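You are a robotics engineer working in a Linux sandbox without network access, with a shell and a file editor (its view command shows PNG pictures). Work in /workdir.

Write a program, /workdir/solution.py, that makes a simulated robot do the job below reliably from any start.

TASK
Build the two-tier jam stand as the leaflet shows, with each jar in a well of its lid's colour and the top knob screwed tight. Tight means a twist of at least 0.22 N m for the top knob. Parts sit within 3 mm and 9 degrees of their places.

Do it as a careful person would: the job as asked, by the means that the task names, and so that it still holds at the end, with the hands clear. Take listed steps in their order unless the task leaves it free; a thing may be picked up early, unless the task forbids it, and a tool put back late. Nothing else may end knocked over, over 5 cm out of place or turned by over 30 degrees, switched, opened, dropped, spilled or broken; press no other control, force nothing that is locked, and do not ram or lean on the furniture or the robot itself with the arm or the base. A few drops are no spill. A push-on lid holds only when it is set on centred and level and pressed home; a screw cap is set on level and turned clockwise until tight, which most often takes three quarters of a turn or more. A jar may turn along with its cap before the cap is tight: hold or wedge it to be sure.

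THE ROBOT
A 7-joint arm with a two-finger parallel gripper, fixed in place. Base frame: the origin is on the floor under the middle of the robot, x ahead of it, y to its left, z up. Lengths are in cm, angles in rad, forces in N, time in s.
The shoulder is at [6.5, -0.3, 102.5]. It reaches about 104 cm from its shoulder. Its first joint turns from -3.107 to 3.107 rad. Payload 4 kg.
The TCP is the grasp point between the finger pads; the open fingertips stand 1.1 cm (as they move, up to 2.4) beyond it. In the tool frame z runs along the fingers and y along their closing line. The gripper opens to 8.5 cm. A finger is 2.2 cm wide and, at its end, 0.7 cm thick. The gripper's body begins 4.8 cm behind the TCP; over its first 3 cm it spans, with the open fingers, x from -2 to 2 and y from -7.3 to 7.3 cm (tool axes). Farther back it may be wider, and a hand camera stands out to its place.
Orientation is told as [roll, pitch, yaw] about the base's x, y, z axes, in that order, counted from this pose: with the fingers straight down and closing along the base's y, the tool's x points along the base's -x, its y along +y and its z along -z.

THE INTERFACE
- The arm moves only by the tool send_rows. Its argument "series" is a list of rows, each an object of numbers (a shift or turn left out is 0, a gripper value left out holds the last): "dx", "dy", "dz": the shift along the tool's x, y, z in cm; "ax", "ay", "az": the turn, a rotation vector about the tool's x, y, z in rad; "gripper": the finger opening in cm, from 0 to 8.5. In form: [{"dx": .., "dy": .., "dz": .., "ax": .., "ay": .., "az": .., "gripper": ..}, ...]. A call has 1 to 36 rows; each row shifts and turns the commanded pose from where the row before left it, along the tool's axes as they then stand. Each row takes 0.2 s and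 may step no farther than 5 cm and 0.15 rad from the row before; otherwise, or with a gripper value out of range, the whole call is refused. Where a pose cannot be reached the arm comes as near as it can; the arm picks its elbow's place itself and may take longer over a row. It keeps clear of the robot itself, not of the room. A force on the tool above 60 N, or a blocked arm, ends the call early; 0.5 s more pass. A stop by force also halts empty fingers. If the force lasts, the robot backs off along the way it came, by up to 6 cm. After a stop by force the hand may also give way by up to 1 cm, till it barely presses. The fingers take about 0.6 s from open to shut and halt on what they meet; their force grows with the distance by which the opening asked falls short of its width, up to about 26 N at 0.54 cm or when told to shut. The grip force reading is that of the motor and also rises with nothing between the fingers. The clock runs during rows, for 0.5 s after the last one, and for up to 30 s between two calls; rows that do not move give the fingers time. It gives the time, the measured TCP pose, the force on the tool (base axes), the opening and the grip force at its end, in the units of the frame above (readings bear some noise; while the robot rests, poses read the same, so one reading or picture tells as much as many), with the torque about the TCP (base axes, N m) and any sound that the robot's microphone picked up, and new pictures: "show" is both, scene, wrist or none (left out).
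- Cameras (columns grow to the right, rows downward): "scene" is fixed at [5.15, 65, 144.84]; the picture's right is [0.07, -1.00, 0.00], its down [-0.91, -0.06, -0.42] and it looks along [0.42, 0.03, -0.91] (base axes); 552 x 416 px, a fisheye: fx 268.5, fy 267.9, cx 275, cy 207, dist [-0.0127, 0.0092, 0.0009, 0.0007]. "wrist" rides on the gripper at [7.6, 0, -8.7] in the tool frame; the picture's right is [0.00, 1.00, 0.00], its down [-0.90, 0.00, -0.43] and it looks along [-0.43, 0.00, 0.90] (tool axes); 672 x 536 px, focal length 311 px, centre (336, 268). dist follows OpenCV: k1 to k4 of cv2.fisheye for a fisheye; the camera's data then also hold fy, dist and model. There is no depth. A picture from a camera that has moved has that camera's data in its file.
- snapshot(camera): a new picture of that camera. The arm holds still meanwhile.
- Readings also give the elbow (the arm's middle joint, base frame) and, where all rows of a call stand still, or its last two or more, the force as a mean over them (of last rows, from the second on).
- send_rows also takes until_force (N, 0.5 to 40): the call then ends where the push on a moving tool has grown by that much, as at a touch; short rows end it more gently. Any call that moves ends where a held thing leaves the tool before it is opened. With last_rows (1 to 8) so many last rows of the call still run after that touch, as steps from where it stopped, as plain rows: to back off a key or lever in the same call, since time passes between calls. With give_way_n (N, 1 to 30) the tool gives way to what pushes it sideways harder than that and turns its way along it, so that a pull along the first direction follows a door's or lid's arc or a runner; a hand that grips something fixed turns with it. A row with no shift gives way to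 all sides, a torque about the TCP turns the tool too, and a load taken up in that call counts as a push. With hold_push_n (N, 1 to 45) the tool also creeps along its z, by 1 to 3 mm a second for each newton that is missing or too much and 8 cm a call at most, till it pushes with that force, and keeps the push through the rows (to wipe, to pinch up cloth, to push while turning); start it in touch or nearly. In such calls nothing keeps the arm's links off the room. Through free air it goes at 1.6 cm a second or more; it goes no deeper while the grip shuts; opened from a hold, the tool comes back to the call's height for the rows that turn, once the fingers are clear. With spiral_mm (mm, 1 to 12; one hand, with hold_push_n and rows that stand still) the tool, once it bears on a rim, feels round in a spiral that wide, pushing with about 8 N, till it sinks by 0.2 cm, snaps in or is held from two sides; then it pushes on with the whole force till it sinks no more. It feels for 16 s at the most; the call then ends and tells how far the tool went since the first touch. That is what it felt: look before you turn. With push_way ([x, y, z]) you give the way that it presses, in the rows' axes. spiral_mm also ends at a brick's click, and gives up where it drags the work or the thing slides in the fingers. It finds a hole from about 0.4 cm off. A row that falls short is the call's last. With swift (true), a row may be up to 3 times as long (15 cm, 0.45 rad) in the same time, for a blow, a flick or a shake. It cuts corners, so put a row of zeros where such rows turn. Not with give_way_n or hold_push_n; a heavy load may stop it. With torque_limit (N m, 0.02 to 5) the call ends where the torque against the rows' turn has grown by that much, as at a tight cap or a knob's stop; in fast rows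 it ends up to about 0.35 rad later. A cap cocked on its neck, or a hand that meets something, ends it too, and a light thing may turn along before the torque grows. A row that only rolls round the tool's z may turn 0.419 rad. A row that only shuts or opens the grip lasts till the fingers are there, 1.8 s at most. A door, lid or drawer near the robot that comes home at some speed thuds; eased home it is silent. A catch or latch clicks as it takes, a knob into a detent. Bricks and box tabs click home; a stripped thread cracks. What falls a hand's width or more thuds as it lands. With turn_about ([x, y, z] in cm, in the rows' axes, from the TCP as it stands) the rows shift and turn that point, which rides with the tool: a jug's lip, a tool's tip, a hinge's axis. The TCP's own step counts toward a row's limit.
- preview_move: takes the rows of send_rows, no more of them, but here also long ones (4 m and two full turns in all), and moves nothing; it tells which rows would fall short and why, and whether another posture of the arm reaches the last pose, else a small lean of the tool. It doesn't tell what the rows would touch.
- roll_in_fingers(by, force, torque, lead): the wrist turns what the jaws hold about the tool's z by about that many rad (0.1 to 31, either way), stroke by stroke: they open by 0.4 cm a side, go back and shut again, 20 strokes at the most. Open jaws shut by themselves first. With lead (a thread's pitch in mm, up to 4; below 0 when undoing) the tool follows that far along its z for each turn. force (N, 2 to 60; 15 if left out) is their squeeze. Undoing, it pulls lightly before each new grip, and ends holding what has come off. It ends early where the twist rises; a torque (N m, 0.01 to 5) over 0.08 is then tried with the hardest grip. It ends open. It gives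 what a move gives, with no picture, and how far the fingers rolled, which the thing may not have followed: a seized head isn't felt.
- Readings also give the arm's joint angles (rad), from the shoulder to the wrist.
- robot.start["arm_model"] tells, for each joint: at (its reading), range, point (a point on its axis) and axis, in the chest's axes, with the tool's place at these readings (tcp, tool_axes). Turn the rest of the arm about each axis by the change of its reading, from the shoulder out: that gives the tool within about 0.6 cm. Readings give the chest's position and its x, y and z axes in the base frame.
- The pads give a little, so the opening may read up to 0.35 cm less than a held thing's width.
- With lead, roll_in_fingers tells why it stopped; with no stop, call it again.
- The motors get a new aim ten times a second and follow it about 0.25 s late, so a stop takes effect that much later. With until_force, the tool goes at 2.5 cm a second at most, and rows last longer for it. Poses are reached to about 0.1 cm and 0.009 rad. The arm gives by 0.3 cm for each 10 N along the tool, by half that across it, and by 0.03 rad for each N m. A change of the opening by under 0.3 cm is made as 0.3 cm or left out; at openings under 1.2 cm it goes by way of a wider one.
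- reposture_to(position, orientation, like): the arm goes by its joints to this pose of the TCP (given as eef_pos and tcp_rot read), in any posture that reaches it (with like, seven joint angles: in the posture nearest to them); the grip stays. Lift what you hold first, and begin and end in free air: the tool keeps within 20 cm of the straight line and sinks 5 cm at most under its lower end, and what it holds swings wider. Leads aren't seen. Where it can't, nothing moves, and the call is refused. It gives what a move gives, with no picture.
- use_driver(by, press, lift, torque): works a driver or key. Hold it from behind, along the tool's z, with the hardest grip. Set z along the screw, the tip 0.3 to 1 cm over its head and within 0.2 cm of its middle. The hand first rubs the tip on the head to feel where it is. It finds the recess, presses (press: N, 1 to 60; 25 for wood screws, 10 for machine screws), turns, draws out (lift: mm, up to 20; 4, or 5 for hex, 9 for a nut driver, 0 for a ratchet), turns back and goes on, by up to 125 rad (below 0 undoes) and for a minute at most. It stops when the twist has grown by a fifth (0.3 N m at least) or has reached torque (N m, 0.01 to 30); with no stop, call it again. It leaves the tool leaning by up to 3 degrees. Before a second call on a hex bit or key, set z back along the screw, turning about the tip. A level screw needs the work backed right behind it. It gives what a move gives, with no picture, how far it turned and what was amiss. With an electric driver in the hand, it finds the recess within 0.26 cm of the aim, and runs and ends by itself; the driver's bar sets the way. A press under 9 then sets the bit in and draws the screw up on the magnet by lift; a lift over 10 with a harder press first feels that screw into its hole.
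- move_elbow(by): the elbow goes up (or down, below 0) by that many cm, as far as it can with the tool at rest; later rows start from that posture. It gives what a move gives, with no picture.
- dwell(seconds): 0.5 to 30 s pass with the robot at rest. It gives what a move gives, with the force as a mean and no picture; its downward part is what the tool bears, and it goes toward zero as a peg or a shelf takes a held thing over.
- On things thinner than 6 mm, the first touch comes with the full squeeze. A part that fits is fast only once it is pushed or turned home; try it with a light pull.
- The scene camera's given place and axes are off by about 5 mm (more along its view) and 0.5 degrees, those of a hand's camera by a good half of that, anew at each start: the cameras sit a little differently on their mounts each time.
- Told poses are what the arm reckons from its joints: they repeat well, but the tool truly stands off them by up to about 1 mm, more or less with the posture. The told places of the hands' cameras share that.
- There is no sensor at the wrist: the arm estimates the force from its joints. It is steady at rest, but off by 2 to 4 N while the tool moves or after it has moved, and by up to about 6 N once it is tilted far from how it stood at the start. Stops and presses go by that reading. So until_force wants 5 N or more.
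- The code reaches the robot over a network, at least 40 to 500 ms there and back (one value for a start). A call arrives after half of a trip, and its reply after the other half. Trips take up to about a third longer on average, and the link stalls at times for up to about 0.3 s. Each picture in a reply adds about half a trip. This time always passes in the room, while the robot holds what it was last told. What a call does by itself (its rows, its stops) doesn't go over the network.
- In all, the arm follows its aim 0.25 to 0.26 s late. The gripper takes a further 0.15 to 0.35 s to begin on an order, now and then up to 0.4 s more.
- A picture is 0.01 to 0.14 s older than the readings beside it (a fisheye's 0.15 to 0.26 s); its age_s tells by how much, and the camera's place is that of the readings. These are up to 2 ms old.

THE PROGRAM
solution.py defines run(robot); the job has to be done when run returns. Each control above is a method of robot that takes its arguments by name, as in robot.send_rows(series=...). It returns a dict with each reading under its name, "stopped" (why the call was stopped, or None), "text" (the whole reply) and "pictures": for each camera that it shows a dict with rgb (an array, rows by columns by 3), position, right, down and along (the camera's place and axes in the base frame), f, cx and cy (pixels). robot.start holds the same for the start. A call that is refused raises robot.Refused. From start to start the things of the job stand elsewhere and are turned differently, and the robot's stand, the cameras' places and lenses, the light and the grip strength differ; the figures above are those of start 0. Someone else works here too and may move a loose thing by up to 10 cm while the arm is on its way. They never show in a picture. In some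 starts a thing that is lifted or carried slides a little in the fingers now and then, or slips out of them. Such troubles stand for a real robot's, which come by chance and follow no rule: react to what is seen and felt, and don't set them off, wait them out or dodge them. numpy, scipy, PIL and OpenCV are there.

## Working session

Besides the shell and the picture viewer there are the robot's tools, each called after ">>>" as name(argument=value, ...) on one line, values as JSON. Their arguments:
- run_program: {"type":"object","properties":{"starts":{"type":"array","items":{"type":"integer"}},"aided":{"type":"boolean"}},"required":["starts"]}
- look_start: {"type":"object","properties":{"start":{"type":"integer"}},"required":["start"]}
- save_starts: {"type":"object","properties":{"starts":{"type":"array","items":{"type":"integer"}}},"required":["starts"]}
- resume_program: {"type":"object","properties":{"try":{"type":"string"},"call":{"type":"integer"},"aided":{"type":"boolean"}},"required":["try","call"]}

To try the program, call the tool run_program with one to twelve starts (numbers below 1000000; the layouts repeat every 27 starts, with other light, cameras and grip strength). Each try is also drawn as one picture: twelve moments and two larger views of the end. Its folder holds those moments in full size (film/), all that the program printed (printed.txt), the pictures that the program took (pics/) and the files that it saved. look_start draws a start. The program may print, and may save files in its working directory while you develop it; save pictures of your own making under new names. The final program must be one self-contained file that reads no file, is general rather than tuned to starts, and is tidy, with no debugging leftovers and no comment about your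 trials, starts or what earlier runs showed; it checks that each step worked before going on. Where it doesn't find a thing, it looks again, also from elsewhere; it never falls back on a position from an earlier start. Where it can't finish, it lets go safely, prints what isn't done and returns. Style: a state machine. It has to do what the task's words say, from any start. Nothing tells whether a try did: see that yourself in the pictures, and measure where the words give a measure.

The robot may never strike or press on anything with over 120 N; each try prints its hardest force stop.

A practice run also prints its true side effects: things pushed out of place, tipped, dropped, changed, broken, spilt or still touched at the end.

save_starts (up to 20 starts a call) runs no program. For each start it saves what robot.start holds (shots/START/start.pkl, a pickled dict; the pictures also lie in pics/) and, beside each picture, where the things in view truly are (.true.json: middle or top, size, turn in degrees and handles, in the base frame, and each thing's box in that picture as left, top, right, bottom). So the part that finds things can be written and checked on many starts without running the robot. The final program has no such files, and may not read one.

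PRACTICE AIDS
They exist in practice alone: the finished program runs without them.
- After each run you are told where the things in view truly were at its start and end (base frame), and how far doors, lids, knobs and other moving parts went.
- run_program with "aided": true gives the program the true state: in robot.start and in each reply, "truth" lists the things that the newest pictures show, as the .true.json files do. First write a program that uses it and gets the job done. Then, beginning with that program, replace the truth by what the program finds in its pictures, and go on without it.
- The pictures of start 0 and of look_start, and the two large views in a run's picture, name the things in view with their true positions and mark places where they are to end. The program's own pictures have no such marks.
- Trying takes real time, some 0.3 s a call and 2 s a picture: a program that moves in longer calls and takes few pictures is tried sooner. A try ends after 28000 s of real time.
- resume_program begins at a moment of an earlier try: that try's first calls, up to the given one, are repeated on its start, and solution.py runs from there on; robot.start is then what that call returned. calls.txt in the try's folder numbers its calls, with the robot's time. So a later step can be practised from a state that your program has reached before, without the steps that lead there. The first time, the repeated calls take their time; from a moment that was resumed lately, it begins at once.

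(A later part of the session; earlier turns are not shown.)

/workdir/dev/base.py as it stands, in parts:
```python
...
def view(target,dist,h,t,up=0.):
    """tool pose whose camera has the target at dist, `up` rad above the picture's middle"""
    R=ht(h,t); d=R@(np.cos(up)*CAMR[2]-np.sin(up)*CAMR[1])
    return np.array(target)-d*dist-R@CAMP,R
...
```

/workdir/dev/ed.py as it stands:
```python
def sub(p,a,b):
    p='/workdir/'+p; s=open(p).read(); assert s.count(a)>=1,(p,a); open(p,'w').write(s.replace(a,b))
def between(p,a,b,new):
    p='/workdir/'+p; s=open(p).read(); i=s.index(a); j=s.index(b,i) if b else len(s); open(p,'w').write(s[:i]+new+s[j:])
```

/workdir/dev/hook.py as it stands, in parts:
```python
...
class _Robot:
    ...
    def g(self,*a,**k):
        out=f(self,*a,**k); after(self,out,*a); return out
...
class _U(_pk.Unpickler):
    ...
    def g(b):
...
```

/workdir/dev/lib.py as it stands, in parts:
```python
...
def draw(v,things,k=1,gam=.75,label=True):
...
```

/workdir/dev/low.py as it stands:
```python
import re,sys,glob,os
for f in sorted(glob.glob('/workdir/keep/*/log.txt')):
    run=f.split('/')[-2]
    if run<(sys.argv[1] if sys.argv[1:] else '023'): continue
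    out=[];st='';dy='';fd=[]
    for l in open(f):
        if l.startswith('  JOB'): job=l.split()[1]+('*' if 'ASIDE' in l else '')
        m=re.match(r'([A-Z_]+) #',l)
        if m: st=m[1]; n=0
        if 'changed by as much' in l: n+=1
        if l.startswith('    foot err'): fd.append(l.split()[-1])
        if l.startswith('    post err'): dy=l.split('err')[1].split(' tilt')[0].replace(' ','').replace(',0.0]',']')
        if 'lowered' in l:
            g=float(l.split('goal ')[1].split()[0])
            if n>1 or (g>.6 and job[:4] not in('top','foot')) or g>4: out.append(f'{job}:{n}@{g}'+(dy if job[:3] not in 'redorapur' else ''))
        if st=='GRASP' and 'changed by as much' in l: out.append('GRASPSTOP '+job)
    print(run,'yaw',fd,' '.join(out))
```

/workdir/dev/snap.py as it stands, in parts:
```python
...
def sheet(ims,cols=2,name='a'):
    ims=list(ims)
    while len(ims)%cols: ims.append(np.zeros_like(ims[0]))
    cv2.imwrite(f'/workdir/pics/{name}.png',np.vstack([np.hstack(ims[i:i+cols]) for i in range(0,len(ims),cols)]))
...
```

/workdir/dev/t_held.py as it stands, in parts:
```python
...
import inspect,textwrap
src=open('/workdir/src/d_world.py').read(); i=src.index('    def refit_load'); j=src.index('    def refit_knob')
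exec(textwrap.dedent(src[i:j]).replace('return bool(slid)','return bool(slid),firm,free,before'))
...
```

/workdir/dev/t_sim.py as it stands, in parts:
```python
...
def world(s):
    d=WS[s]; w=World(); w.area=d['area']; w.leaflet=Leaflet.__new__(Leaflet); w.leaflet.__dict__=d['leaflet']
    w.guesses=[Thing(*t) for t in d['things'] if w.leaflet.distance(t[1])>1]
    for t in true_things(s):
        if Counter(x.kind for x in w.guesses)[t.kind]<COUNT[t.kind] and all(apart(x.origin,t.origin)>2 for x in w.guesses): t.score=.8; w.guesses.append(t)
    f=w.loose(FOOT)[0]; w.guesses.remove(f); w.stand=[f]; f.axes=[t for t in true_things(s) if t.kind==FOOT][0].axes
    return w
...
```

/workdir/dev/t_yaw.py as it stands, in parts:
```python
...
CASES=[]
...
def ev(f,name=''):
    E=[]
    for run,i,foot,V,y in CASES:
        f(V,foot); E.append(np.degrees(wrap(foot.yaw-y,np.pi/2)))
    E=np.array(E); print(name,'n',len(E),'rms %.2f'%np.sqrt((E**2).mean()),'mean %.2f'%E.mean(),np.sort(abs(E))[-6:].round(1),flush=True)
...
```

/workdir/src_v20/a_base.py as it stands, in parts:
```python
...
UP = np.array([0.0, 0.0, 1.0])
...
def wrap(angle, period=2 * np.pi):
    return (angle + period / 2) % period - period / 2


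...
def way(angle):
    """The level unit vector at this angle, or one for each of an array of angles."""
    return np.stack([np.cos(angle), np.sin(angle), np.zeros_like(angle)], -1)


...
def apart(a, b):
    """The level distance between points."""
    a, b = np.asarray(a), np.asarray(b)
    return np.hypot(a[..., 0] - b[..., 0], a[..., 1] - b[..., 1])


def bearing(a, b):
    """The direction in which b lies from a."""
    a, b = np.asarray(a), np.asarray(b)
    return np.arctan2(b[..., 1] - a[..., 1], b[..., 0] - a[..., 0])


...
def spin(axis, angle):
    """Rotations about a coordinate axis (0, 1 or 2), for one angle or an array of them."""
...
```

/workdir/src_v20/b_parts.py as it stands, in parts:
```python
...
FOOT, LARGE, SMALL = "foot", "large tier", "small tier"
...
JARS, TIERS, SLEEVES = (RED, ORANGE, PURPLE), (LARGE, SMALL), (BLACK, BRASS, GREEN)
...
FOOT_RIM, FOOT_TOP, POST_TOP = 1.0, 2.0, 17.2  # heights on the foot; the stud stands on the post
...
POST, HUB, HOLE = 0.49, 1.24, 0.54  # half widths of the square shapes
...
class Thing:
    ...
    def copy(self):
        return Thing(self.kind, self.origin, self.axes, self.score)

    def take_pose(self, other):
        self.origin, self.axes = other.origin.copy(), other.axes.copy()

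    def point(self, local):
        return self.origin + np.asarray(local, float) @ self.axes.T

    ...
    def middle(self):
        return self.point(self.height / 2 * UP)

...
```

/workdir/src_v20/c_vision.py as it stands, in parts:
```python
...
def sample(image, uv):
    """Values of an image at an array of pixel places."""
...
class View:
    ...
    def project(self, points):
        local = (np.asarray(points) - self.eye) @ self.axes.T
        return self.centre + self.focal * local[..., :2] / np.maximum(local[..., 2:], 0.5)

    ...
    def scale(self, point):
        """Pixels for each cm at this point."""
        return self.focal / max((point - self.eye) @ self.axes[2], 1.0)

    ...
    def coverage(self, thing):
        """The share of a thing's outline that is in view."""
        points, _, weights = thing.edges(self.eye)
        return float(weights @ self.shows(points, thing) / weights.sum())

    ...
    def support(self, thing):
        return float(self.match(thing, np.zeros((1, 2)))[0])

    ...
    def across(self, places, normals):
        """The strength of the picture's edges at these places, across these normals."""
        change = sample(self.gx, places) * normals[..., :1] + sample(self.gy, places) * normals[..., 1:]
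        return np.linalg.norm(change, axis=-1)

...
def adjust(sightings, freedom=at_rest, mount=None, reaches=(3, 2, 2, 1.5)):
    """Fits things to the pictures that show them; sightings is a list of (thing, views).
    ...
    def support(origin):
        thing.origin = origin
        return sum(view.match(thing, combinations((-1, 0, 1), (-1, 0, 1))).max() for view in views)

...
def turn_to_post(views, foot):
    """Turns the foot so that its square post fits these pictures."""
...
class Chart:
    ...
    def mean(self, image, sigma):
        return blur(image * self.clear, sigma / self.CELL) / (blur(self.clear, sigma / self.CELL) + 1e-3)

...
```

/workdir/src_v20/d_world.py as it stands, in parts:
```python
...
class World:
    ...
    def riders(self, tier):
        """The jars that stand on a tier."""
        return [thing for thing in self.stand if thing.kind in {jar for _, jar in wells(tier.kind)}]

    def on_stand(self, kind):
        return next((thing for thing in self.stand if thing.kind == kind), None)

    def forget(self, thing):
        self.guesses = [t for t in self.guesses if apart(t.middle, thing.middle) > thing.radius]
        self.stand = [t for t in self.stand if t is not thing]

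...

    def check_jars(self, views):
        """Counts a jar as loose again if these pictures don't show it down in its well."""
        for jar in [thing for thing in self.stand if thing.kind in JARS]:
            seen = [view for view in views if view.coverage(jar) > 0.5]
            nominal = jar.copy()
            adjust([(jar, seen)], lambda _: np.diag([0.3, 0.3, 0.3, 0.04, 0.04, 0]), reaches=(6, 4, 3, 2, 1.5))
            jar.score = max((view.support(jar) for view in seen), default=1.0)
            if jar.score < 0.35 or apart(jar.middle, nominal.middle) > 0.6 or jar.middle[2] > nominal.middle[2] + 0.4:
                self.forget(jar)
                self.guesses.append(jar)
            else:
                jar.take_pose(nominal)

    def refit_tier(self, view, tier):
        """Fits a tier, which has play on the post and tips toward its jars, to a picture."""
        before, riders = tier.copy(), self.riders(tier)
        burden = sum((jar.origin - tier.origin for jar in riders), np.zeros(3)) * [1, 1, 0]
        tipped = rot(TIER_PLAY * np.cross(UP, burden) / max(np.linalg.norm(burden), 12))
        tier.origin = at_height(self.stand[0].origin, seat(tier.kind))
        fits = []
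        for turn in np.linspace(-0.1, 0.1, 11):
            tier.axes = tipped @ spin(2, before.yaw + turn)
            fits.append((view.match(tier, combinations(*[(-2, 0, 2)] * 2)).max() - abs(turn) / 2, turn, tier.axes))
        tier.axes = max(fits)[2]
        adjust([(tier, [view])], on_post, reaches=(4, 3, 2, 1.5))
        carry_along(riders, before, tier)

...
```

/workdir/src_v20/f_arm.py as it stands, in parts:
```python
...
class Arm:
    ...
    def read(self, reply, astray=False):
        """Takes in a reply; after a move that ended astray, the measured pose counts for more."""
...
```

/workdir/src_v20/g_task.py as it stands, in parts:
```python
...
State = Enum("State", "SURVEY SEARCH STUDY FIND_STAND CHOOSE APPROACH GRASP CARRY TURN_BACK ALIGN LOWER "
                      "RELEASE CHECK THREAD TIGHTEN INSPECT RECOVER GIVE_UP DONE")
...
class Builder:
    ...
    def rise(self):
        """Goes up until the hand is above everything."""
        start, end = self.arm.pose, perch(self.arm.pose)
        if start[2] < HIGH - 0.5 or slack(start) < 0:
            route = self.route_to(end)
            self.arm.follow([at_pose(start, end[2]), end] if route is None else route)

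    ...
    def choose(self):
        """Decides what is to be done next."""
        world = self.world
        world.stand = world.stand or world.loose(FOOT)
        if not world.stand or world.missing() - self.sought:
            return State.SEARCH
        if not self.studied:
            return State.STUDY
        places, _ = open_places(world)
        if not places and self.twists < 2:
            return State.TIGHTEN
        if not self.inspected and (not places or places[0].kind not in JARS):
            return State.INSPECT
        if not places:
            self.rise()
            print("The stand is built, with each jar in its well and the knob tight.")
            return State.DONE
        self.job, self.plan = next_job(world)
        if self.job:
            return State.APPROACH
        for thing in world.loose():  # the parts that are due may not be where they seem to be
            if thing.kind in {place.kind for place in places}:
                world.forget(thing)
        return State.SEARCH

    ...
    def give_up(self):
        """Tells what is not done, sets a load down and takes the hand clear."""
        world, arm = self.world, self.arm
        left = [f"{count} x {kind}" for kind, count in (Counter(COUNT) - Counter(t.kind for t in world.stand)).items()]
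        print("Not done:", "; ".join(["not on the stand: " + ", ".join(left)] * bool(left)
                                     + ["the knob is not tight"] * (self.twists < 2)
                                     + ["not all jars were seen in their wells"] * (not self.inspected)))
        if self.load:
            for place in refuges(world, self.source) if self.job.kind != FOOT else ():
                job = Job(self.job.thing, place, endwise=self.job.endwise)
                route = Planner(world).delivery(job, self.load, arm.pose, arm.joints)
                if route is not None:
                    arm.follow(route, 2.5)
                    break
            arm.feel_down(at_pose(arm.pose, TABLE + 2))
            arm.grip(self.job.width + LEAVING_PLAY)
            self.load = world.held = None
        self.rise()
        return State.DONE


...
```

```bash
cd /workdir && python - <<'E'
exec(open('/workdir/dev/ed.py').read())
between('src/d_world.py','    def check_jars(self, views):','    def refit_tier(self, view, tier):','''    def check_jars(self, views):
        """Rates the jars on the stand; one of the top tier counts as loose again unless it is down in its well."""
        uncovered = self.riders(self.on_stand(SMALL) or self.on_stand(LARGE))
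        for jar in [thing for thing in self.stand if thing.kind in JARS]:
            seen = [view for view in views if view.coverage(jar) > 0.5]
            nominal = jar.copy()
            adjust([(jar, seen)], lambda _: np.diag([0.3, 0.3, 0.3, 0.04, 0.04, 0]), reaches=(6, 4, 3, 2, 1.5))
            jar.score = np.mean([view.support(jar) for view in seen] or [1.0])
            astray = apart(jar.middle, nominal.middle) > 0.6 or jar.middle[2] > nominal.middle[2] + 0.35
            if jar in uncovered and len(seen) > 1 and (astray or jar.score < 0.38):
                self.forget(jar)
                self.guesses.append(jar)
            else:
                jar.take_pose(nominal)

    def jars_are_seen(self):
        return all(thing.score > 0.25 for thing in self.stand if thing.kind in JARS)

''')
sub('src/g_task.py','''        if not places:
            self.rise()
''','''        if not places and not world.jars_are_seen():
            return State.GIVE_UP
        if not places:
            self.rise()
''')
sub('src/g_task.py','''        print("Not done:", "; ".join(["not on the stand: " + ", ".join(left)] * bool(left)
                                     + ["the knob is not tight"] * (self.twists < 2)
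                                     + ["not all jars were seen in their wells"] * (not self.inspected)))
''','''        faults = {"not on the stand: " + ", ".join(left): left,
                  "the knob is not tight": self.twists < 2,
                  "not all jars were seen in their wells": not (self.inspected and world.jars_are_seen())}
        print("Not done:", "; ".join(fault for fault, holds in faults.items() if holds))
''')
E
cat dev/ed.py; sed -n '/def check_jars/,/def refit_tier/p' src/d_world.py | tail -8
cat > /tmp/crop.py <<'E'
import sys; sys.argv=['x','y']
exec(open('/workdir/dev/t_yaw.py').read())
ims=[]
for run,i,foot,V,y in CASES[:40:7]:
    for v in V:
        a=v.project(foot.point(UP*POST_TOP)); x,y_=int(a[0]),int(a[1])
        rgb=np.asarray(v.reply['pictures']['wrist']['rgb'])
        im=np.pad(rgb,((200,200),(200,200),(0,0)))[y_+200-60:y_+200+100,x+200-40:x+200+40]
        im=cv2.resize(((im/255)**.7*255).astype(np.uint8)[:,:,::-1],None,fx=2.5,fy=2.5,interpolation=cv2.INTER_CUBIC)
        ims.append(im)
sheet(ims,9)
v=CASES[0][3]; sheet([draw(x,[CASES[0][2]],label=False) for x in v],3,'b')
E
python /tmp/crop.py
```

```text
def sub(p,a,b):
    p='/workdir/'+p; s=open(p).read(); assert s.count(a)>=1,(p,a); open(p,'w').write(s.replace(a,b))
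def between(p,a,b,new):
    p='/workdir/'+p; s=open(p).read(); i=s.index(a); j=s.index(b,i) if b else len(s); open(p,'w').write(s[:i]+new+s[j:])
                self.guesses.append(jar)
            else:
                jar.take_pose(nominal)

    def jars_are_seen(self):
        return all(thing.score > 0.25 for thing in self.stand if thing.kind in JARS)

    def refit_tier(self, view, tier):
```

View /workdir/pics/a.png

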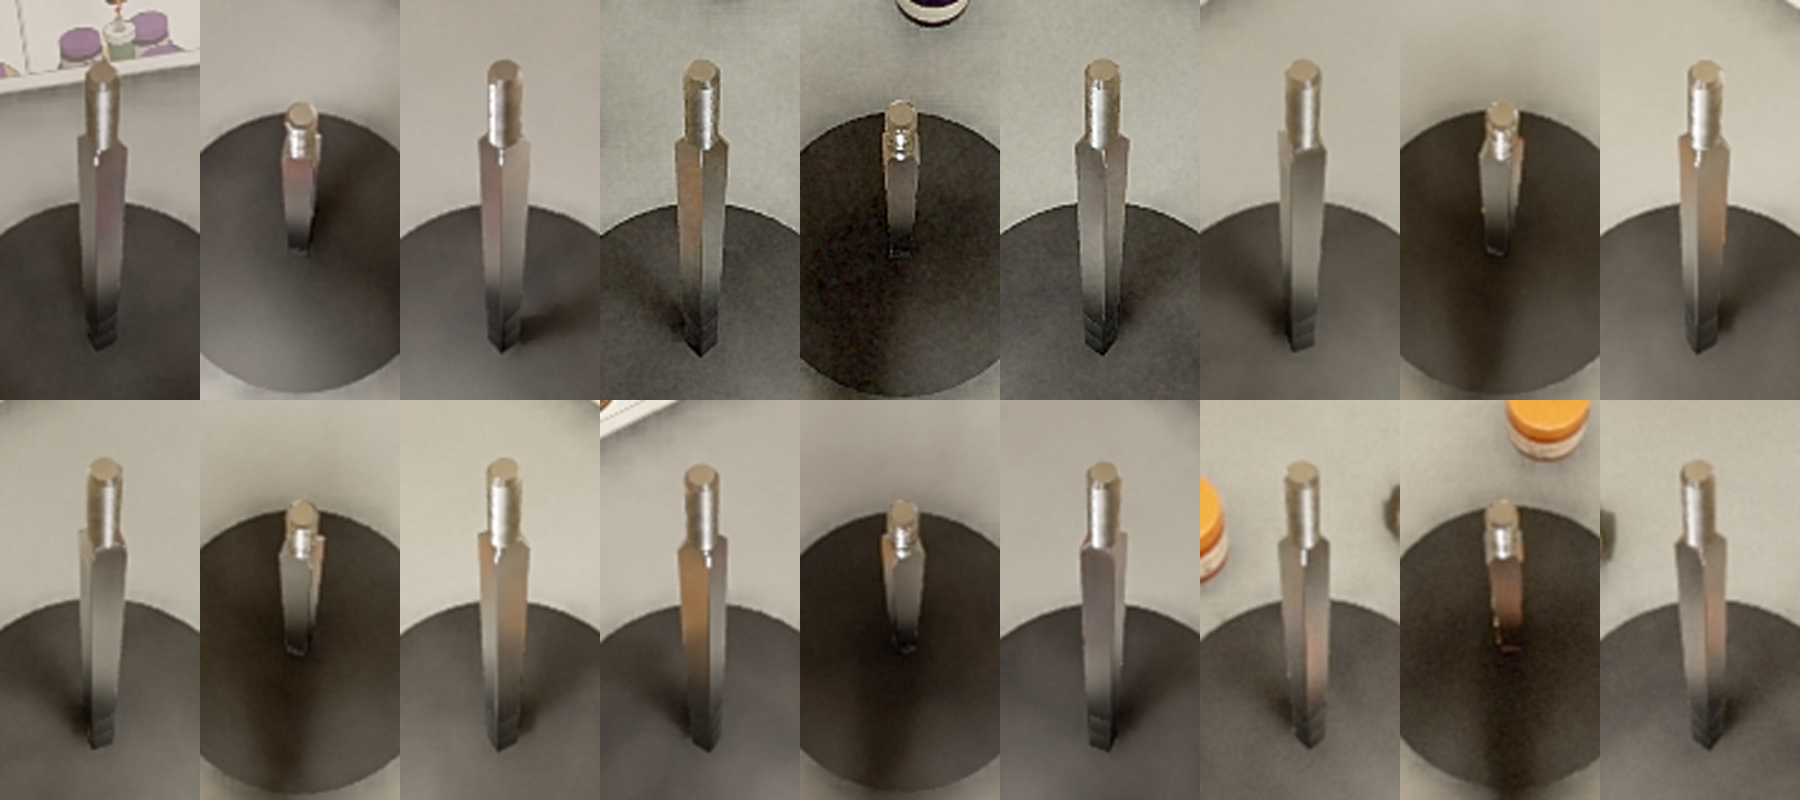

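View /workdir/pics/b.png

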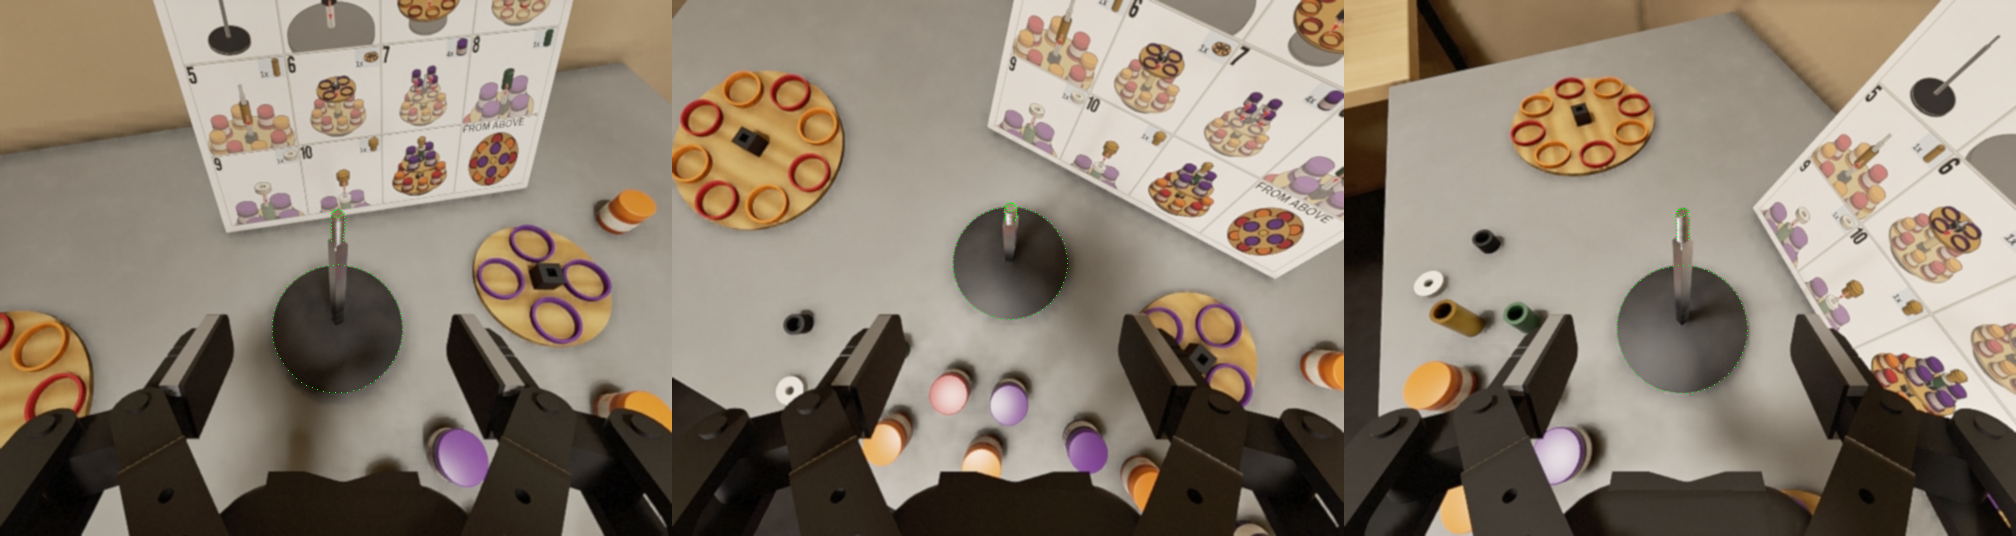

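```bash
cd /workdir && cat > /tmp/gap.py <<'E'
import sys; sys.argv=['x','y']
exec(open('/workdir/dev/t_yaw.py').read())
import matplotlib; matplotlib.use('Agg'); import matplotlib.pyplot as P
fig,ax=P.subplots(4,6,figsize=(20,11)); ax=ax.ravel(); n=0
for run,i,foot,V,y in CASES[::3][:12]:
    turn_to_post(V,foot); e=np.degrees(wrap(foot.yaw-y,np.pi/2))
    for v in (V[0],V[2]):
        b=bearing(foot.origin,v.eye); side=way(b+np.pi/2); s=np.linspace(-1,1,201)
        for z0,z1 in ((6,9),(10,13),(13.5,16)):
            pts=foot.origin+s[:,None,None]*side+np.linspace(z0,z1,20)[None,:,None]*UP
            uv=v.project(pts); st=v.project(pts+.01*UP)-uv; nn=st[...,::-1]*[1,-1]/np.linalg.norm(st,axis=-1,keepdims=True)
            ax[n].plot(s,v.across(uv,nn).mean(1))
        d=apart(v.eye,foot.origin); ph=wrap(y+np.pi/4-b,np.pi/2)
        for k in (-1,0,1):
            a=ph+k*np.pi/2; R=POST*2**.5; ax[n].axvline(R*np.sin(a)*d/(d-R*np.cos(a)),c='k',lw=.6)
        ax[n].set_title('%s e%.1f ph%.0f'%(run,e,np.degrees(ph))); n+=1
P.tight_layout(); P.savefig('pics/a.png',dpi=80)
E
python /tmp/gap.py
```

```text
Traceback (most recent call last):
  File "/tmp/gap.py", line 3, in <module>
    import matplotlib; matplotlib.use('Agg'); import matplotlib.pyplot as P
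    ^^^^^^^^^^^^^^^^^
ModuleNotFoundError: No module named 'matplotlib'
```

View /workdir/pics/a.png

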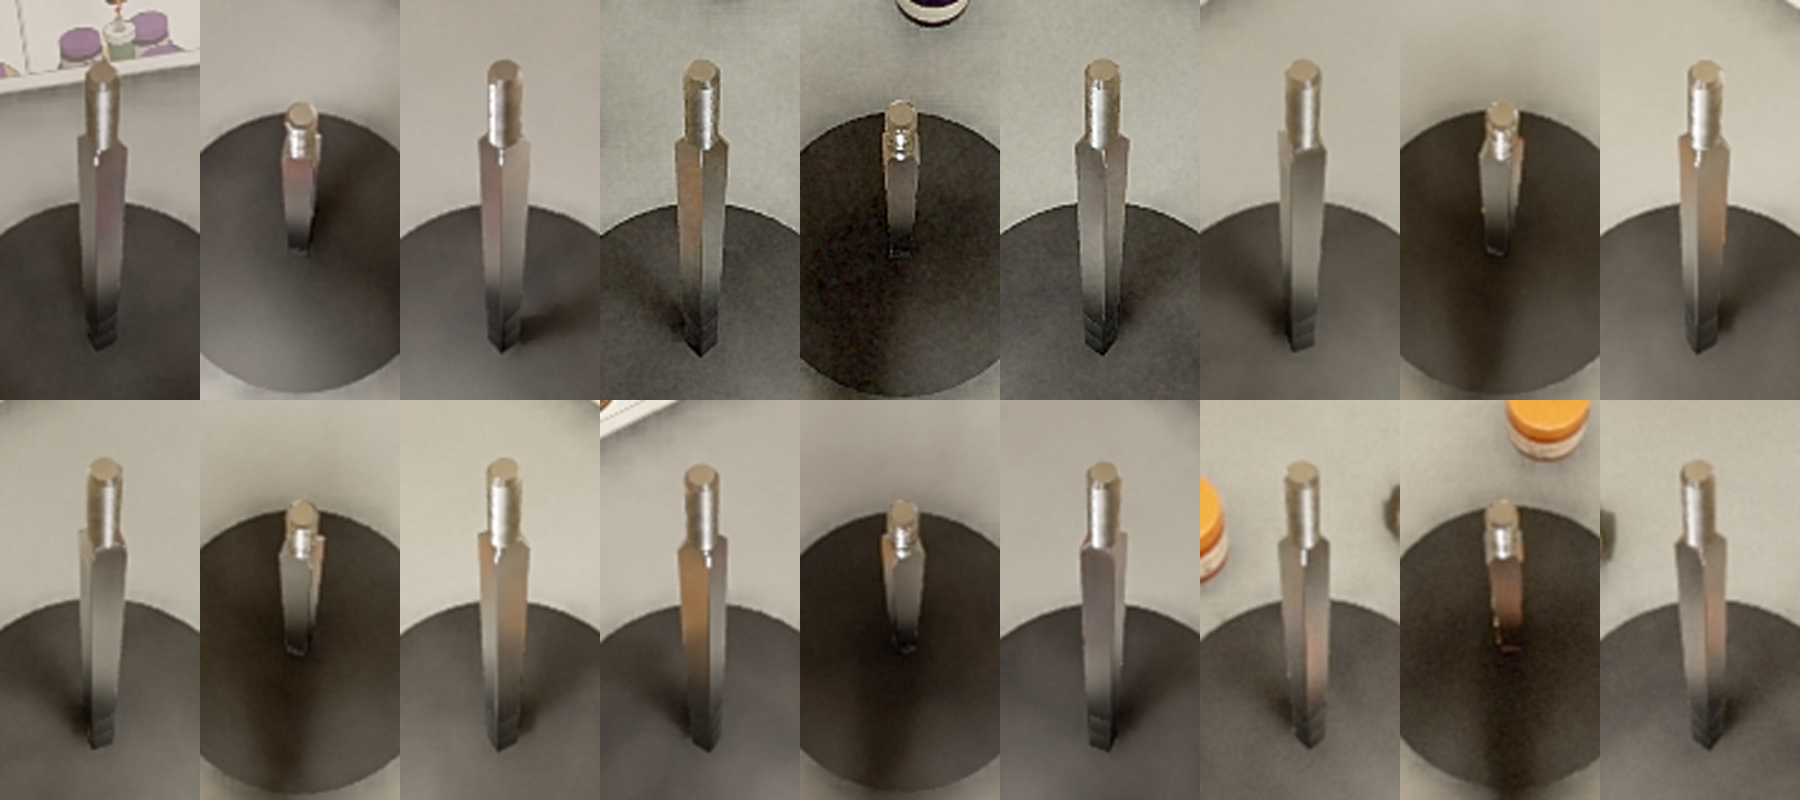

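```bash
cd /workdir && cat > /tmp/gap.py <<'E'
import sys; sys.argv=['x','y']
exec(open('/workdir/dev/t_yaw.py').read())
for run,i,foot,V,y in CASES[::2]:
    turn_to_post(V,foot); e=np.degrees(wrap(foot.yaw-y,np.pi/2)); out=''
    for v in V:
        b=bearing(foot.origin,v.eye); side=way(b+np.pi/2); s=np.linspace(-1,1,401)
        pts=foot.origin+s[:,None,None]*side+np.linspace(9,16,40)[None,:,None]*UP
        uv=v.project(pts); st=v.project(pts+.01*UP)-uv; nn=st[...,::-1]*[1,-1]/np.linalg.norm(st,axis=-1,keepdims=True)
        p=v.across(uv,nn).mean(1)
        d=apart(v.eye,foot.origin); ph=wrap(y+np.pi/4-b,np.pi/2); g=[]
        for k in (-1,0,1):
            a=ph+k*np.pi/2; R=POST*2**.5; x=R*np.sin(a)*d/(d-R*np.cos(a))
            m=(abs(s-x)<.14)&(p>=np.roll(p,1))&(p>np.roll(p,-1))
            g.append('%3d(%2d)'%(100*(s[np.argmax(p*m)]-x),100*(p*m).max()) if m.any() else '   -   ')
        out+=' | ph%4.0f '%np.degrees(ph)+' '.join(g)
    print('%-12s e%5.1f'%(run,e),out)
E
python /tmp/gap.py
```

```text
023_start2   e  2.5  | ph -16   0(36)   5(11)   0(31) | ph  34  -2(37)   6(45)  -6(45) | ph  -6   2(30)   1( 8)   2(30)
024_start2   e  1.0  | ph -16   0(36)   0(11)   0(28) | ph  34  -2(36)   5(52)  -5(52) | ph  -6   1(29)  -2( 8)   1(32)
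025_start3   e -2.5  | ph  -7   0(34)  -1( 9)   0(33) | ph  43  -2(54)   2(64)   5(64) | ph   3   2(34)   1(13)   2(26)
025_start4   e -3.0  | ph  -6   0(38)   0(12)  -1(35) | ph  43  -4(59)   0(62)   4(62) | ph   4   1(37)  -1(17)   0(29)
025_start6   e  5.0  | ph   4   0(26)   3(18)   0(38) | ph -35  -4(62)   7(17)   5(38) | ph  14   2(32)   8(12)   1(35)
026_start11  e -2.0  | ph   5  -2(26)   0(25)  -3(38) | ph -36  -2(59) -11(59)   0(57) | ph  15   2(40)  -9(13)   1(33)
026_start12  e  3.0  | ph -36  -5(39)    -     -1(29) | ph  13  -2(38)   0(42)  -1(23) | ph -26   0(31)   5(13)   0(20)
026_start14  e  1.5  | ph -25  -1(23)   0(15)  -2(34) | ph  25  -3(55)   4(11)   2(53) | ph -15   0(36)   7(23)   0(21)
026_start8   e  3.0  | ph   3   0(23)   2(19)  -1(34) | ph -37  -3(59)  -9(59)   3(44) | ph  13   1(30)  -6(10)   1(27)
026_start9   e  1.0  | ph   3  -2(19)  -1(13)   0(28) | ph -38  -8(29) -13(29)   0(30) | ph  12   3(25)   1(11)   4(21)
028_start12  e  2.0  | ph -21   0(38)   1(10)   0(36) | ph  31  -2(39)   0(50)    -    | ph  -7   0(36)   1(21)  -1(22)
028_start14  e -1.0  | ph -19   0(28)   0(12)  -1(34) | ph  31  -4(65)   0(18)   0(43) | ph  -9   0(37)   4(10)   0(33)
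028_start16  e -3.0  | ph -11   0(29)   0(16)  -1(27) | ph  39  -3(37)   5(43)   3(43) | ph  -2   0(32)  -7(14)  -1(27)
028_start18  e -3.5  | ph  -6   0(27)   0( 9)  -2(35) | ph  43  -4(43)   0(29)   4(29) | ph   4   2(33)  -4(13)   0(27)
028_start7   e  1.5  | ph  14  -1(20)   2(24)   0(32) | ph -26  -2(56)   3( 9)   2(51) | ph  24   5(36)   6(16)   6(35)
029_start28  e  4.5  | ph   6   3(21)   8(20)   1(37) | ph -35  -4(58)   5(18)   0(36) | ph  16  -1(36)   0(15)   0(32)
029_start47  e -5.0  | ph  -5   0(25)   4(21)  -1(38) | ph  45  -3(48)   1(42)   8(42) | ph   4   0(41)  -8(20)  -2(31)
029_start49  e -2.0  | ph -12   0(20)  -1(14)  -1(22) | ph  37  -6(31)   9(26)   3(26) | ph  -2   1(22)  -1( 8)   1(24)
029_start51  e  4.5  | ph  -3  -3(21)  -1(10)  -2(28) | ph -43 -12(34)  -9(34)   0(26) | ph   7   1(26)   4( 9)   2(23)
029_start53  e  3.0  | ph  31   0(24)   0( 9)   0(30) | ph  -7  -3(58)  10( 8)  -1(59) | ph  42   5(40)   5(38)   5(38)
```

```bash
cd /workdir && cat > /tmp/y2.py <<'E'
import sys; sys.argv=['x','y']
exec(open('/workdir/dev/t_yaw.py').read())
def make(z0=8.,z1=POST_TOP-.5,sig=1.2,pw=.5,inner=2,use=(0,2),lat=.08,ridge=0):
    def f(views,foot):
        yaws=np.arange(180)*np.pi/360; tot=0
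        for v in [views[k] for k in use]:
            b=bearing(foot.origin,v.eye); side=way(b+np.pi/2); s=np.arange(-1.2,1.2,.01)
            pts=foot.origin+s[:,None,None]*side+np.linspace(z0,z1,40)[None,:,None]*UP
            uv=v.project(pts); st=v.project(pts+.01*UP)-uv; nn=st[...,::-1]*[1,-1]/np.linalg.norm(st,axis=-1,keepdims=True)
            px=100/v.scale(foot.point(UP*13))
            g=sample(v.gx,uv)*nn[...,:1]+sample(v.gy,uv)*nn[...,1:]
            en=(g**2).sum(-1)
            if ridge: k=int(round(px*.8)); en=en+ridge*((np.roll(g,k,0)-np.roll(g,-k,0))**2).sum(-1)
            p=(en**(inner/2)).mean(1)
            if sig: p=cv2.GaussianBlur(p[:,None],(1,0),0,sigmaY=sig*px)[:,0]
            p=p**(pw/inner)
            d=apart(v.eye,foot.origin); R=POST*2**.5
            a=wrap(yaws+np.pi/4-b,np.pi/2)[:,None]+np.array([-1,0,1])*np.pi/2
            x=R*np.sin(a)*d/(d-R*np.cos(a))
            tot=tot+np.max([np.interp(x+l,s,p).sum(1) for l in np.linspace(-lat,lat,17)],0)
        foot.axes=spin(2,yaws[np.argmax(tot)])
    return f
for kw in (dict(sig=0),{},dict(sig=.8),dict(sig=1.6),dict(inner=1),dict(use=(0,1,2)),dict(lat=0),dict(sig=0,ridge=1),dict(sig=.5,ridge=1),dict(sig=.5,ridge=2),dict(sig=.5,ridge=1,inner=1),dict(sig=0,ridge=1,inner=.5),dict(sig=.5,ridge=1,use=(0,1,2))): ev(make(**kw),str(kw))
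E
python /tmp/y2.py
```

```text
{'sig': 0} n 40 rms 2.13 mean 0.58 [2.5 3.  3.  4.  4.5 7. ]
{} n 40 rms 5.05 mean 1.40 [ 3.   4.5  6.   6.5  6.5 28.5]
{'sig': 0.8} n 40 rms 2.02 mean 0.91 [2.5 2.5 3.  3.  6.5 6.5]
{'sig': 1.6} n 40 rms 9.58 mean 1.74 [ 7.   7.5 28.  29.  29.  29.5]
{'inner': 1} n 40 rms 5.10 mean 1.51 [ 2.5  2.5  3.   6.   6.5 30. ]
{'use': (0, 1, 2)} n 40 rms 3.20 mean 0.85 [5.5 5.5 5.5 6.  6.  8.5]
{'lat': 0} n 40 rms 5.44 mean 1.43 [ 4.   5.   5.5  6.5  7.  30.5]
{'sig': 0, 'ridge': 1} n 40 rms 3.90 mean 0.76 [ 6.   6.   7.   8.   8.5 10. ]
{'sig': 0.5, 'ridge': 1} n 40 rms 2.90 mean 0.53 [3.5 6.  6.5 7.  7.5 8.5]
{'sig': 0.5, 'ridge': 2} n 40 rms 10.73 mean 1.73 [12.  13.  24.  30.  30.  30.5]
{'sig': 0.5, 'ridge': 1, 'inner': 1} n 40 rms 2.73 mean 0.34 [2.  6.  6.5 7.  7.5 8.5]
{'sig': 0, 'ridge': 1, 'inner': 0.5} n 40 rms 3.60 mean 0.28 [ 6.   6.   6.   7.   8.5 10.5]
{'sig': 0.5, 'ridge': 1, 'use': (0, 1, 2)} n 40 rms 3.91 mean 0.73 [6.  7.  7.  7.  7.5 9.5]
```

```bash
cd /workdir && python dev/low.py 25 2>&1 | tail -42 | cut -c1-220; grep -n "JOB large tier  " -A75 keep/029_start28/log.txt | sed -n '14,62p' | cut -c1-200
```

```text
84-  pic 24
85-    load err[0.03, 0.03, 0.05] tilt 0/0.2 dyaw 0.5 False sup 0.69 cov 0.55 slid 0.06
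86-    stand True foot sup 0.49 cov 0.40 err[0.05, 0.07, 0.0] tilt 0/0.0 dyaw 4.5
87-    post err[0.15, -0.0, 0.0] tilt 0/0.0 dyaw 4.5 sup 0.54 cov 0.40
88-LOWER #85 t236.1 pose[54.35, 23.11, 98.67, -0.86, 1.05] q[0.9, 0.7, -0.0, 1.5, -2.1, -1.4, 0.9]
89-    #86 send_rows t239.7 pos[54.26, 23.08, 94.72] F[0.6, 0.8, -0.2] M[-0.03, 0.29, -0.27] w2.48 q[0.9, 0.8, -0.0, 1.5, -2.1, -1.4, 0.8] stopped in row 15: the force on the tool changed by as much a
90-    #89 send_rows t244.1 pos[54.18, 23.05, 94.71] F[-1.5, 0.8, 1.7] M[-0.18, 0.49, -0.41] w2.48 q[0.9, 0.8, -0.0, 1.6, -2.0, -1.3, 0.8] stopped in row 5: the force on the tool changed by as much as
91-    #92 send_rows t249.0 pos[54.36, 23.14, 94.61] F[-1.0, -0.1, -0.7] M[0.09, 0.27, -0.2] w2.48 q[0.9, 0.8, -0.0, 1.4, -2.1, -1.5, 0.8] stopped in row 5: the force on the tool changed by as much as
92-    #95 send_rows t253.1 pos[54.42, 23.1, 94.87] F[-1.2, 1.2, 2.6] M[-0.02, 0.48, -0.23] w2.48 q[0.9, 0.8, -0.0, 1.5, -2.1, -1.4, 0.8] stopped in row 4: the force on the tool changed by as much as 
93-    #98 send_rows t256.7 pos[54.24, 23.09, 94.68] F[1.1, 1.3, -0.1] M[-0.09, 0.28, -0.25] w2.48 q[0.9, 0.8, -0.0, 1.5, -2.1, -1.4, 0.8] stopped in row 4: the force on the tool changed by as much as
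94-    #101 send_rows t260.1 pos[54.38, 23.1, 94.86] F[-2.3, -0.5, 4.1] M[0.12, 0.58, -0.29] w2.48 q[0.9, 0.8, -0.0, 1.5, -2.1, -1.4, 0.8] stopped in row 3: the force on the tool changed by as much as
95-    #104 send_rows t265.5 pos[54.23, 23.09, 91.11] F[-2.5, 2.4, -0.7] M[-0.09, 0.2, -0.14] w2.48 q[0.9, 0.9, -0.0, 1.5, -2.1, -1.4, 0.7] stopped in row 14: the force on the tool changed by as much 
96-    #107 send_rows t270.3 pos[54.52, 22.48, 91.18] F[1.2, -0.5, -1.3] M[-0.01, 0.08, -0.17] w2.48 q[0.9, 0.8, -0.0, 1.7, -1.9, -1.2, 0.7] stopped in row 3: the force on the tool changed by as much 
97-    #110 send_rows t276.2 pos[54.17, 22.98, 91.75] F[-1.4, -1.6, 0.3] M[0.06, 0.14, -0.25] w2.48 q[0.9, 0.9, -0.0, 1.4, -2.2, -1.5, 0.8] stopped in row 3: the force on the tool changed by as much a
98-    lowered err[-0.03, 0.02, 0.0] tilt 0/0.3 dyaw -0.8 above goal 17.60 [0.1, 2.2, -3.1]
99-CARRY #112 t279.5 pose[54.24, 23.02, 98.74, -1.02, 1.05] q[0.9, 0.8, -0.0, 1.3, -2.2, -1.6, 0.9]
100-    carried err[0.01, -0.04, 0.06] tilt 0/0.1 dyaw -0.9 2.48 [0.9, -0.2, 1.6]
101-ALIGN #113 t284.9 pose[41.99, 37.63, 98.66, -0.86, 1.05] q[1.2, 0.9, -0.1, 1.1, -2.2, -1.8, 0.8]
102-  pic 25
103-    load err[0.05, 0.0, 0.07] tilt 0/0.0 dyaw -0.7 False sup 0.69 cov 0.56 slid 0.03
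104-    stand True foot sup -0.07 cov 0.40 err[0.35, 0.3, 0.0] tilt 0/0.0 dyaw 3.5
105-    post err[0.44, 0.1, 0.0] tilt 0/0.0 dyaw 3.5 sup 0.08 cov 0.40
106-LOWER #115 t291.6 pose[54.45, 22.89, 98.67, -0.86, 1.05] q[0.9, 0.7, -0.1, 1.5, -2.1, -1.5, 0.9]
107-    #116 send_rows t293.5 pos[54.46, 22.84, 97.73] F[-1.7, -0.2, 4.0] M[0.02, 0.63, -0.42] w2.48 q[0.9, 0.8, -0.1, 1.5, -2.1, -1.4, 0.8] stopped in row 7: the force on the tool changed by as much 
108-    #119 send_rows t298.2 pos[54.18, 22.78, 97.4] F[-3.7, 0.3, -0.1] M[-0.07, 0.56, -0.26] w2.48 q[0.9, 0.7, -0.1, 1.6, -2.0, -1.4, 0.8] stopped in row 7: the force on the tool changed by as much 
109-    #122 send_rows t303.0 pos[54.38, 22.85, 98.05] F[-0.9, 0.3, 1.1] M[-0.24, 0.43, -0.38] w2.48 q[0.9, 0.8, -0.1, 1.4, -2.1, -1.5, 0.9] stopped in row 4: the force on the tool changed by as much 
110-    #125 send_rows t307.3 pos[54.61, 22.82, 98.34] F[1.2, 2.4, 4.0] M[0.02, 0.46, -0.39] w2.48 q[0.9, 0.8, -0.1, 1.5, -2.1, -1.4, 0.9] stopped in row 4: the force on the tool changed by as much as
111-    #128 send_rows t312.6 pos[54.18, 22.83, 95.3] F[-2.5, 0.4, 1.2] M[-0.04, 0.35, -0.1] w2.48 q[0.9, 0.8, -0.1, 1.5, -2.1, -1.4, 0.8] stopped in row 13: the force on the tool changed by as much a
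112-    #131 send_rows t316.1 pos[54.31, 22.9, 95.39] F[-3.2, -2.1, -0.2] M[-0.22, 0.53, -0.34] w2.48 q[0.9, 0.8, -0.1, 1.5, -2.1, -1.4, 0.8] stopped in row 3: the force on the tool changed by as much
113-    #134 send_rows t319.7 pos[54.29, 22.85, 95.37] F[-5.4, 0.1, -0.9] M[-0.15, 0.2, -0.08] w2.48 q[0.9, 0.8, -0.1, 1.5, -2.1, -1.4, 0.8] stopped in row 3: the force on the tool changed by as much 
114-    #137 send_rows t324.4 pos[54.15, 22.76, 95.42] F[-2.8, -0.2, 1.5] M[-0.06, 0.52, -0.26] w2.48 q[0.9, 0.7, -0.1, 1.7, -2.0, -1.3, 0.8] stopped in row 4: the force on the tool changed by as much
115-    #140 send_rows t330.3 pos[54.55, 23.0, 95.41] F[-4.3, -0.9, 2.2] M[-0.02, 0.36, -0.16] w2.48 q[0.9, 0.9, -0.1, 1.3, -2.2, -1.6, 0.8] stopped in row 4: the force on the tool changed by as much 
116-    lowered err[0.07, 0.01, 0.47] tilt 1/0.6 dyaw 0.2 above goal 17.57 [0.4, 2.1, -1.2]
117-CARRY #142 t332.8 pose[54.64, 23.06, 98.72, -1.03, 1.05] q[0.9, 0.8, -0.1, 1.3, -2.2, -1.6, 0.9]
118-    carried err[0.08, -0.03, 0.45] tilt 0/0.2 dyaw 0.2 2.48 [1.6, 1.4, 0.0]
119-ALIGN #143 t338.0 pose[42.05, 37.38, 98.65, -0.86, 1.05] q[1.2, 0.9, -0.2, 1.2, -2.2, -1.8, 0.8]
120-  pic 26
121-    load err[0.01, 0.05, -0.07] tilt 0/0.4 dyaw 0.4 True sup 0.69 cov 0.55 slid 0.57
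122-    stand True foot sup 0.02 cov 0.40 err[0.44, 0.0, 0.0] tilt 0/0.0 dyaw 3.5
123-    post err[0.53, -0.08, 0.0] tilt 0/0.0 dyaw 3.5 sup 0.09 cov 0.40
124-LOWER #145 t344.7 pose[54.52, 22.82, 99.21, -0.86, 1.05] q[0.9, 0.7, -0.1, 1.5, -2.1, -1.5, 0.9]
125-    #147 send_rows t348.0 pos[54.38, 22.83, 98.04] F[-1.3, 0.5, 1.9] M[0.09, 0.44, -0.23] w2.48 q[0.9, 0.8, -0.1, 1.5, -2.1, -1.5, 0.8] stopped in row 8: the force on the tool changed by as much a
126-    #150 send_rows t352.4 pos[54.4, 22.81, 98.08] F[-3.5, 0.8, 2.5] M[0.12, 0.49, 0.01] w2.48 q[0.9, 0.7, -0.1, 1.6, -2.0, -1.4, 0.8] stopped in row 6: the force on the tool changed by as much as 
127-    #153 send_rows t357.8 pos[54.47, 22.87, 98.08] F[-2.4, 0.3, 1.5] M[-0.08, 0.32, -0.23] w2.48 q[0.9, 0.8, -0.1, 1.4, -2.1, -1.5, 0.8] stopped in row 7: the force on the tool changed by as much 
128-    #156 send_rows t362.2 pos[54.55, 22.85, 98.18] F[0.2, 1.9, 1.1] M[-0.02, 0.55, -0.43] w2.48 q[0.9, 0.8, -0.1, 1.5, -2.1, -1.5, 0.8] stopped in row 6: the force on the tool changed by as much a
129-    #159 send_rows t366.5 pos[54.3, 22.84, 97.95] F[-1.5, 1.3, -0.6] M[-0.13, 0.14, -0.11] w2.48 q[0.9, 0.8, -0.1, 1.5, -2.1, -1.5, 0.8] stopped in row 7: the force on the tool changed by as much 
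130-    #162 send_rows t370.4 pos[54.39, 22.89, 98.04] F[-2.3, 0.1, 2.2] M[0.03, 0.48, -0.3] w2.48 q[0.9, 0.8, -0.1, 1.5, -2.1, -1.5, 0.8] stopped in row 6: the force on the tool changed by as much as
131-    #165 send_rows t374.3 pos[54.47, 22.61, 98.31] F[-0.8, 1.3, 3.1] M[0.14, 0.27, -0.08] w2.48 q[0.9, 0.8, -0.1, 1.5, -2.1, -1.5, 0.8] stopped in row 5: the force on the tool changed by as much a
132-    #168 send_rows t379.5 pos[54.37, 22.73, 98.16] F[0.5, 0.3, 2.4] M[0.1, 0.57, -0.23] w2.48 q[0.9, 0.7, -0.1, 1.7, -2.0, -1.3, 0.8] stopped in row 6: the force on the tool changed by as much as 
```

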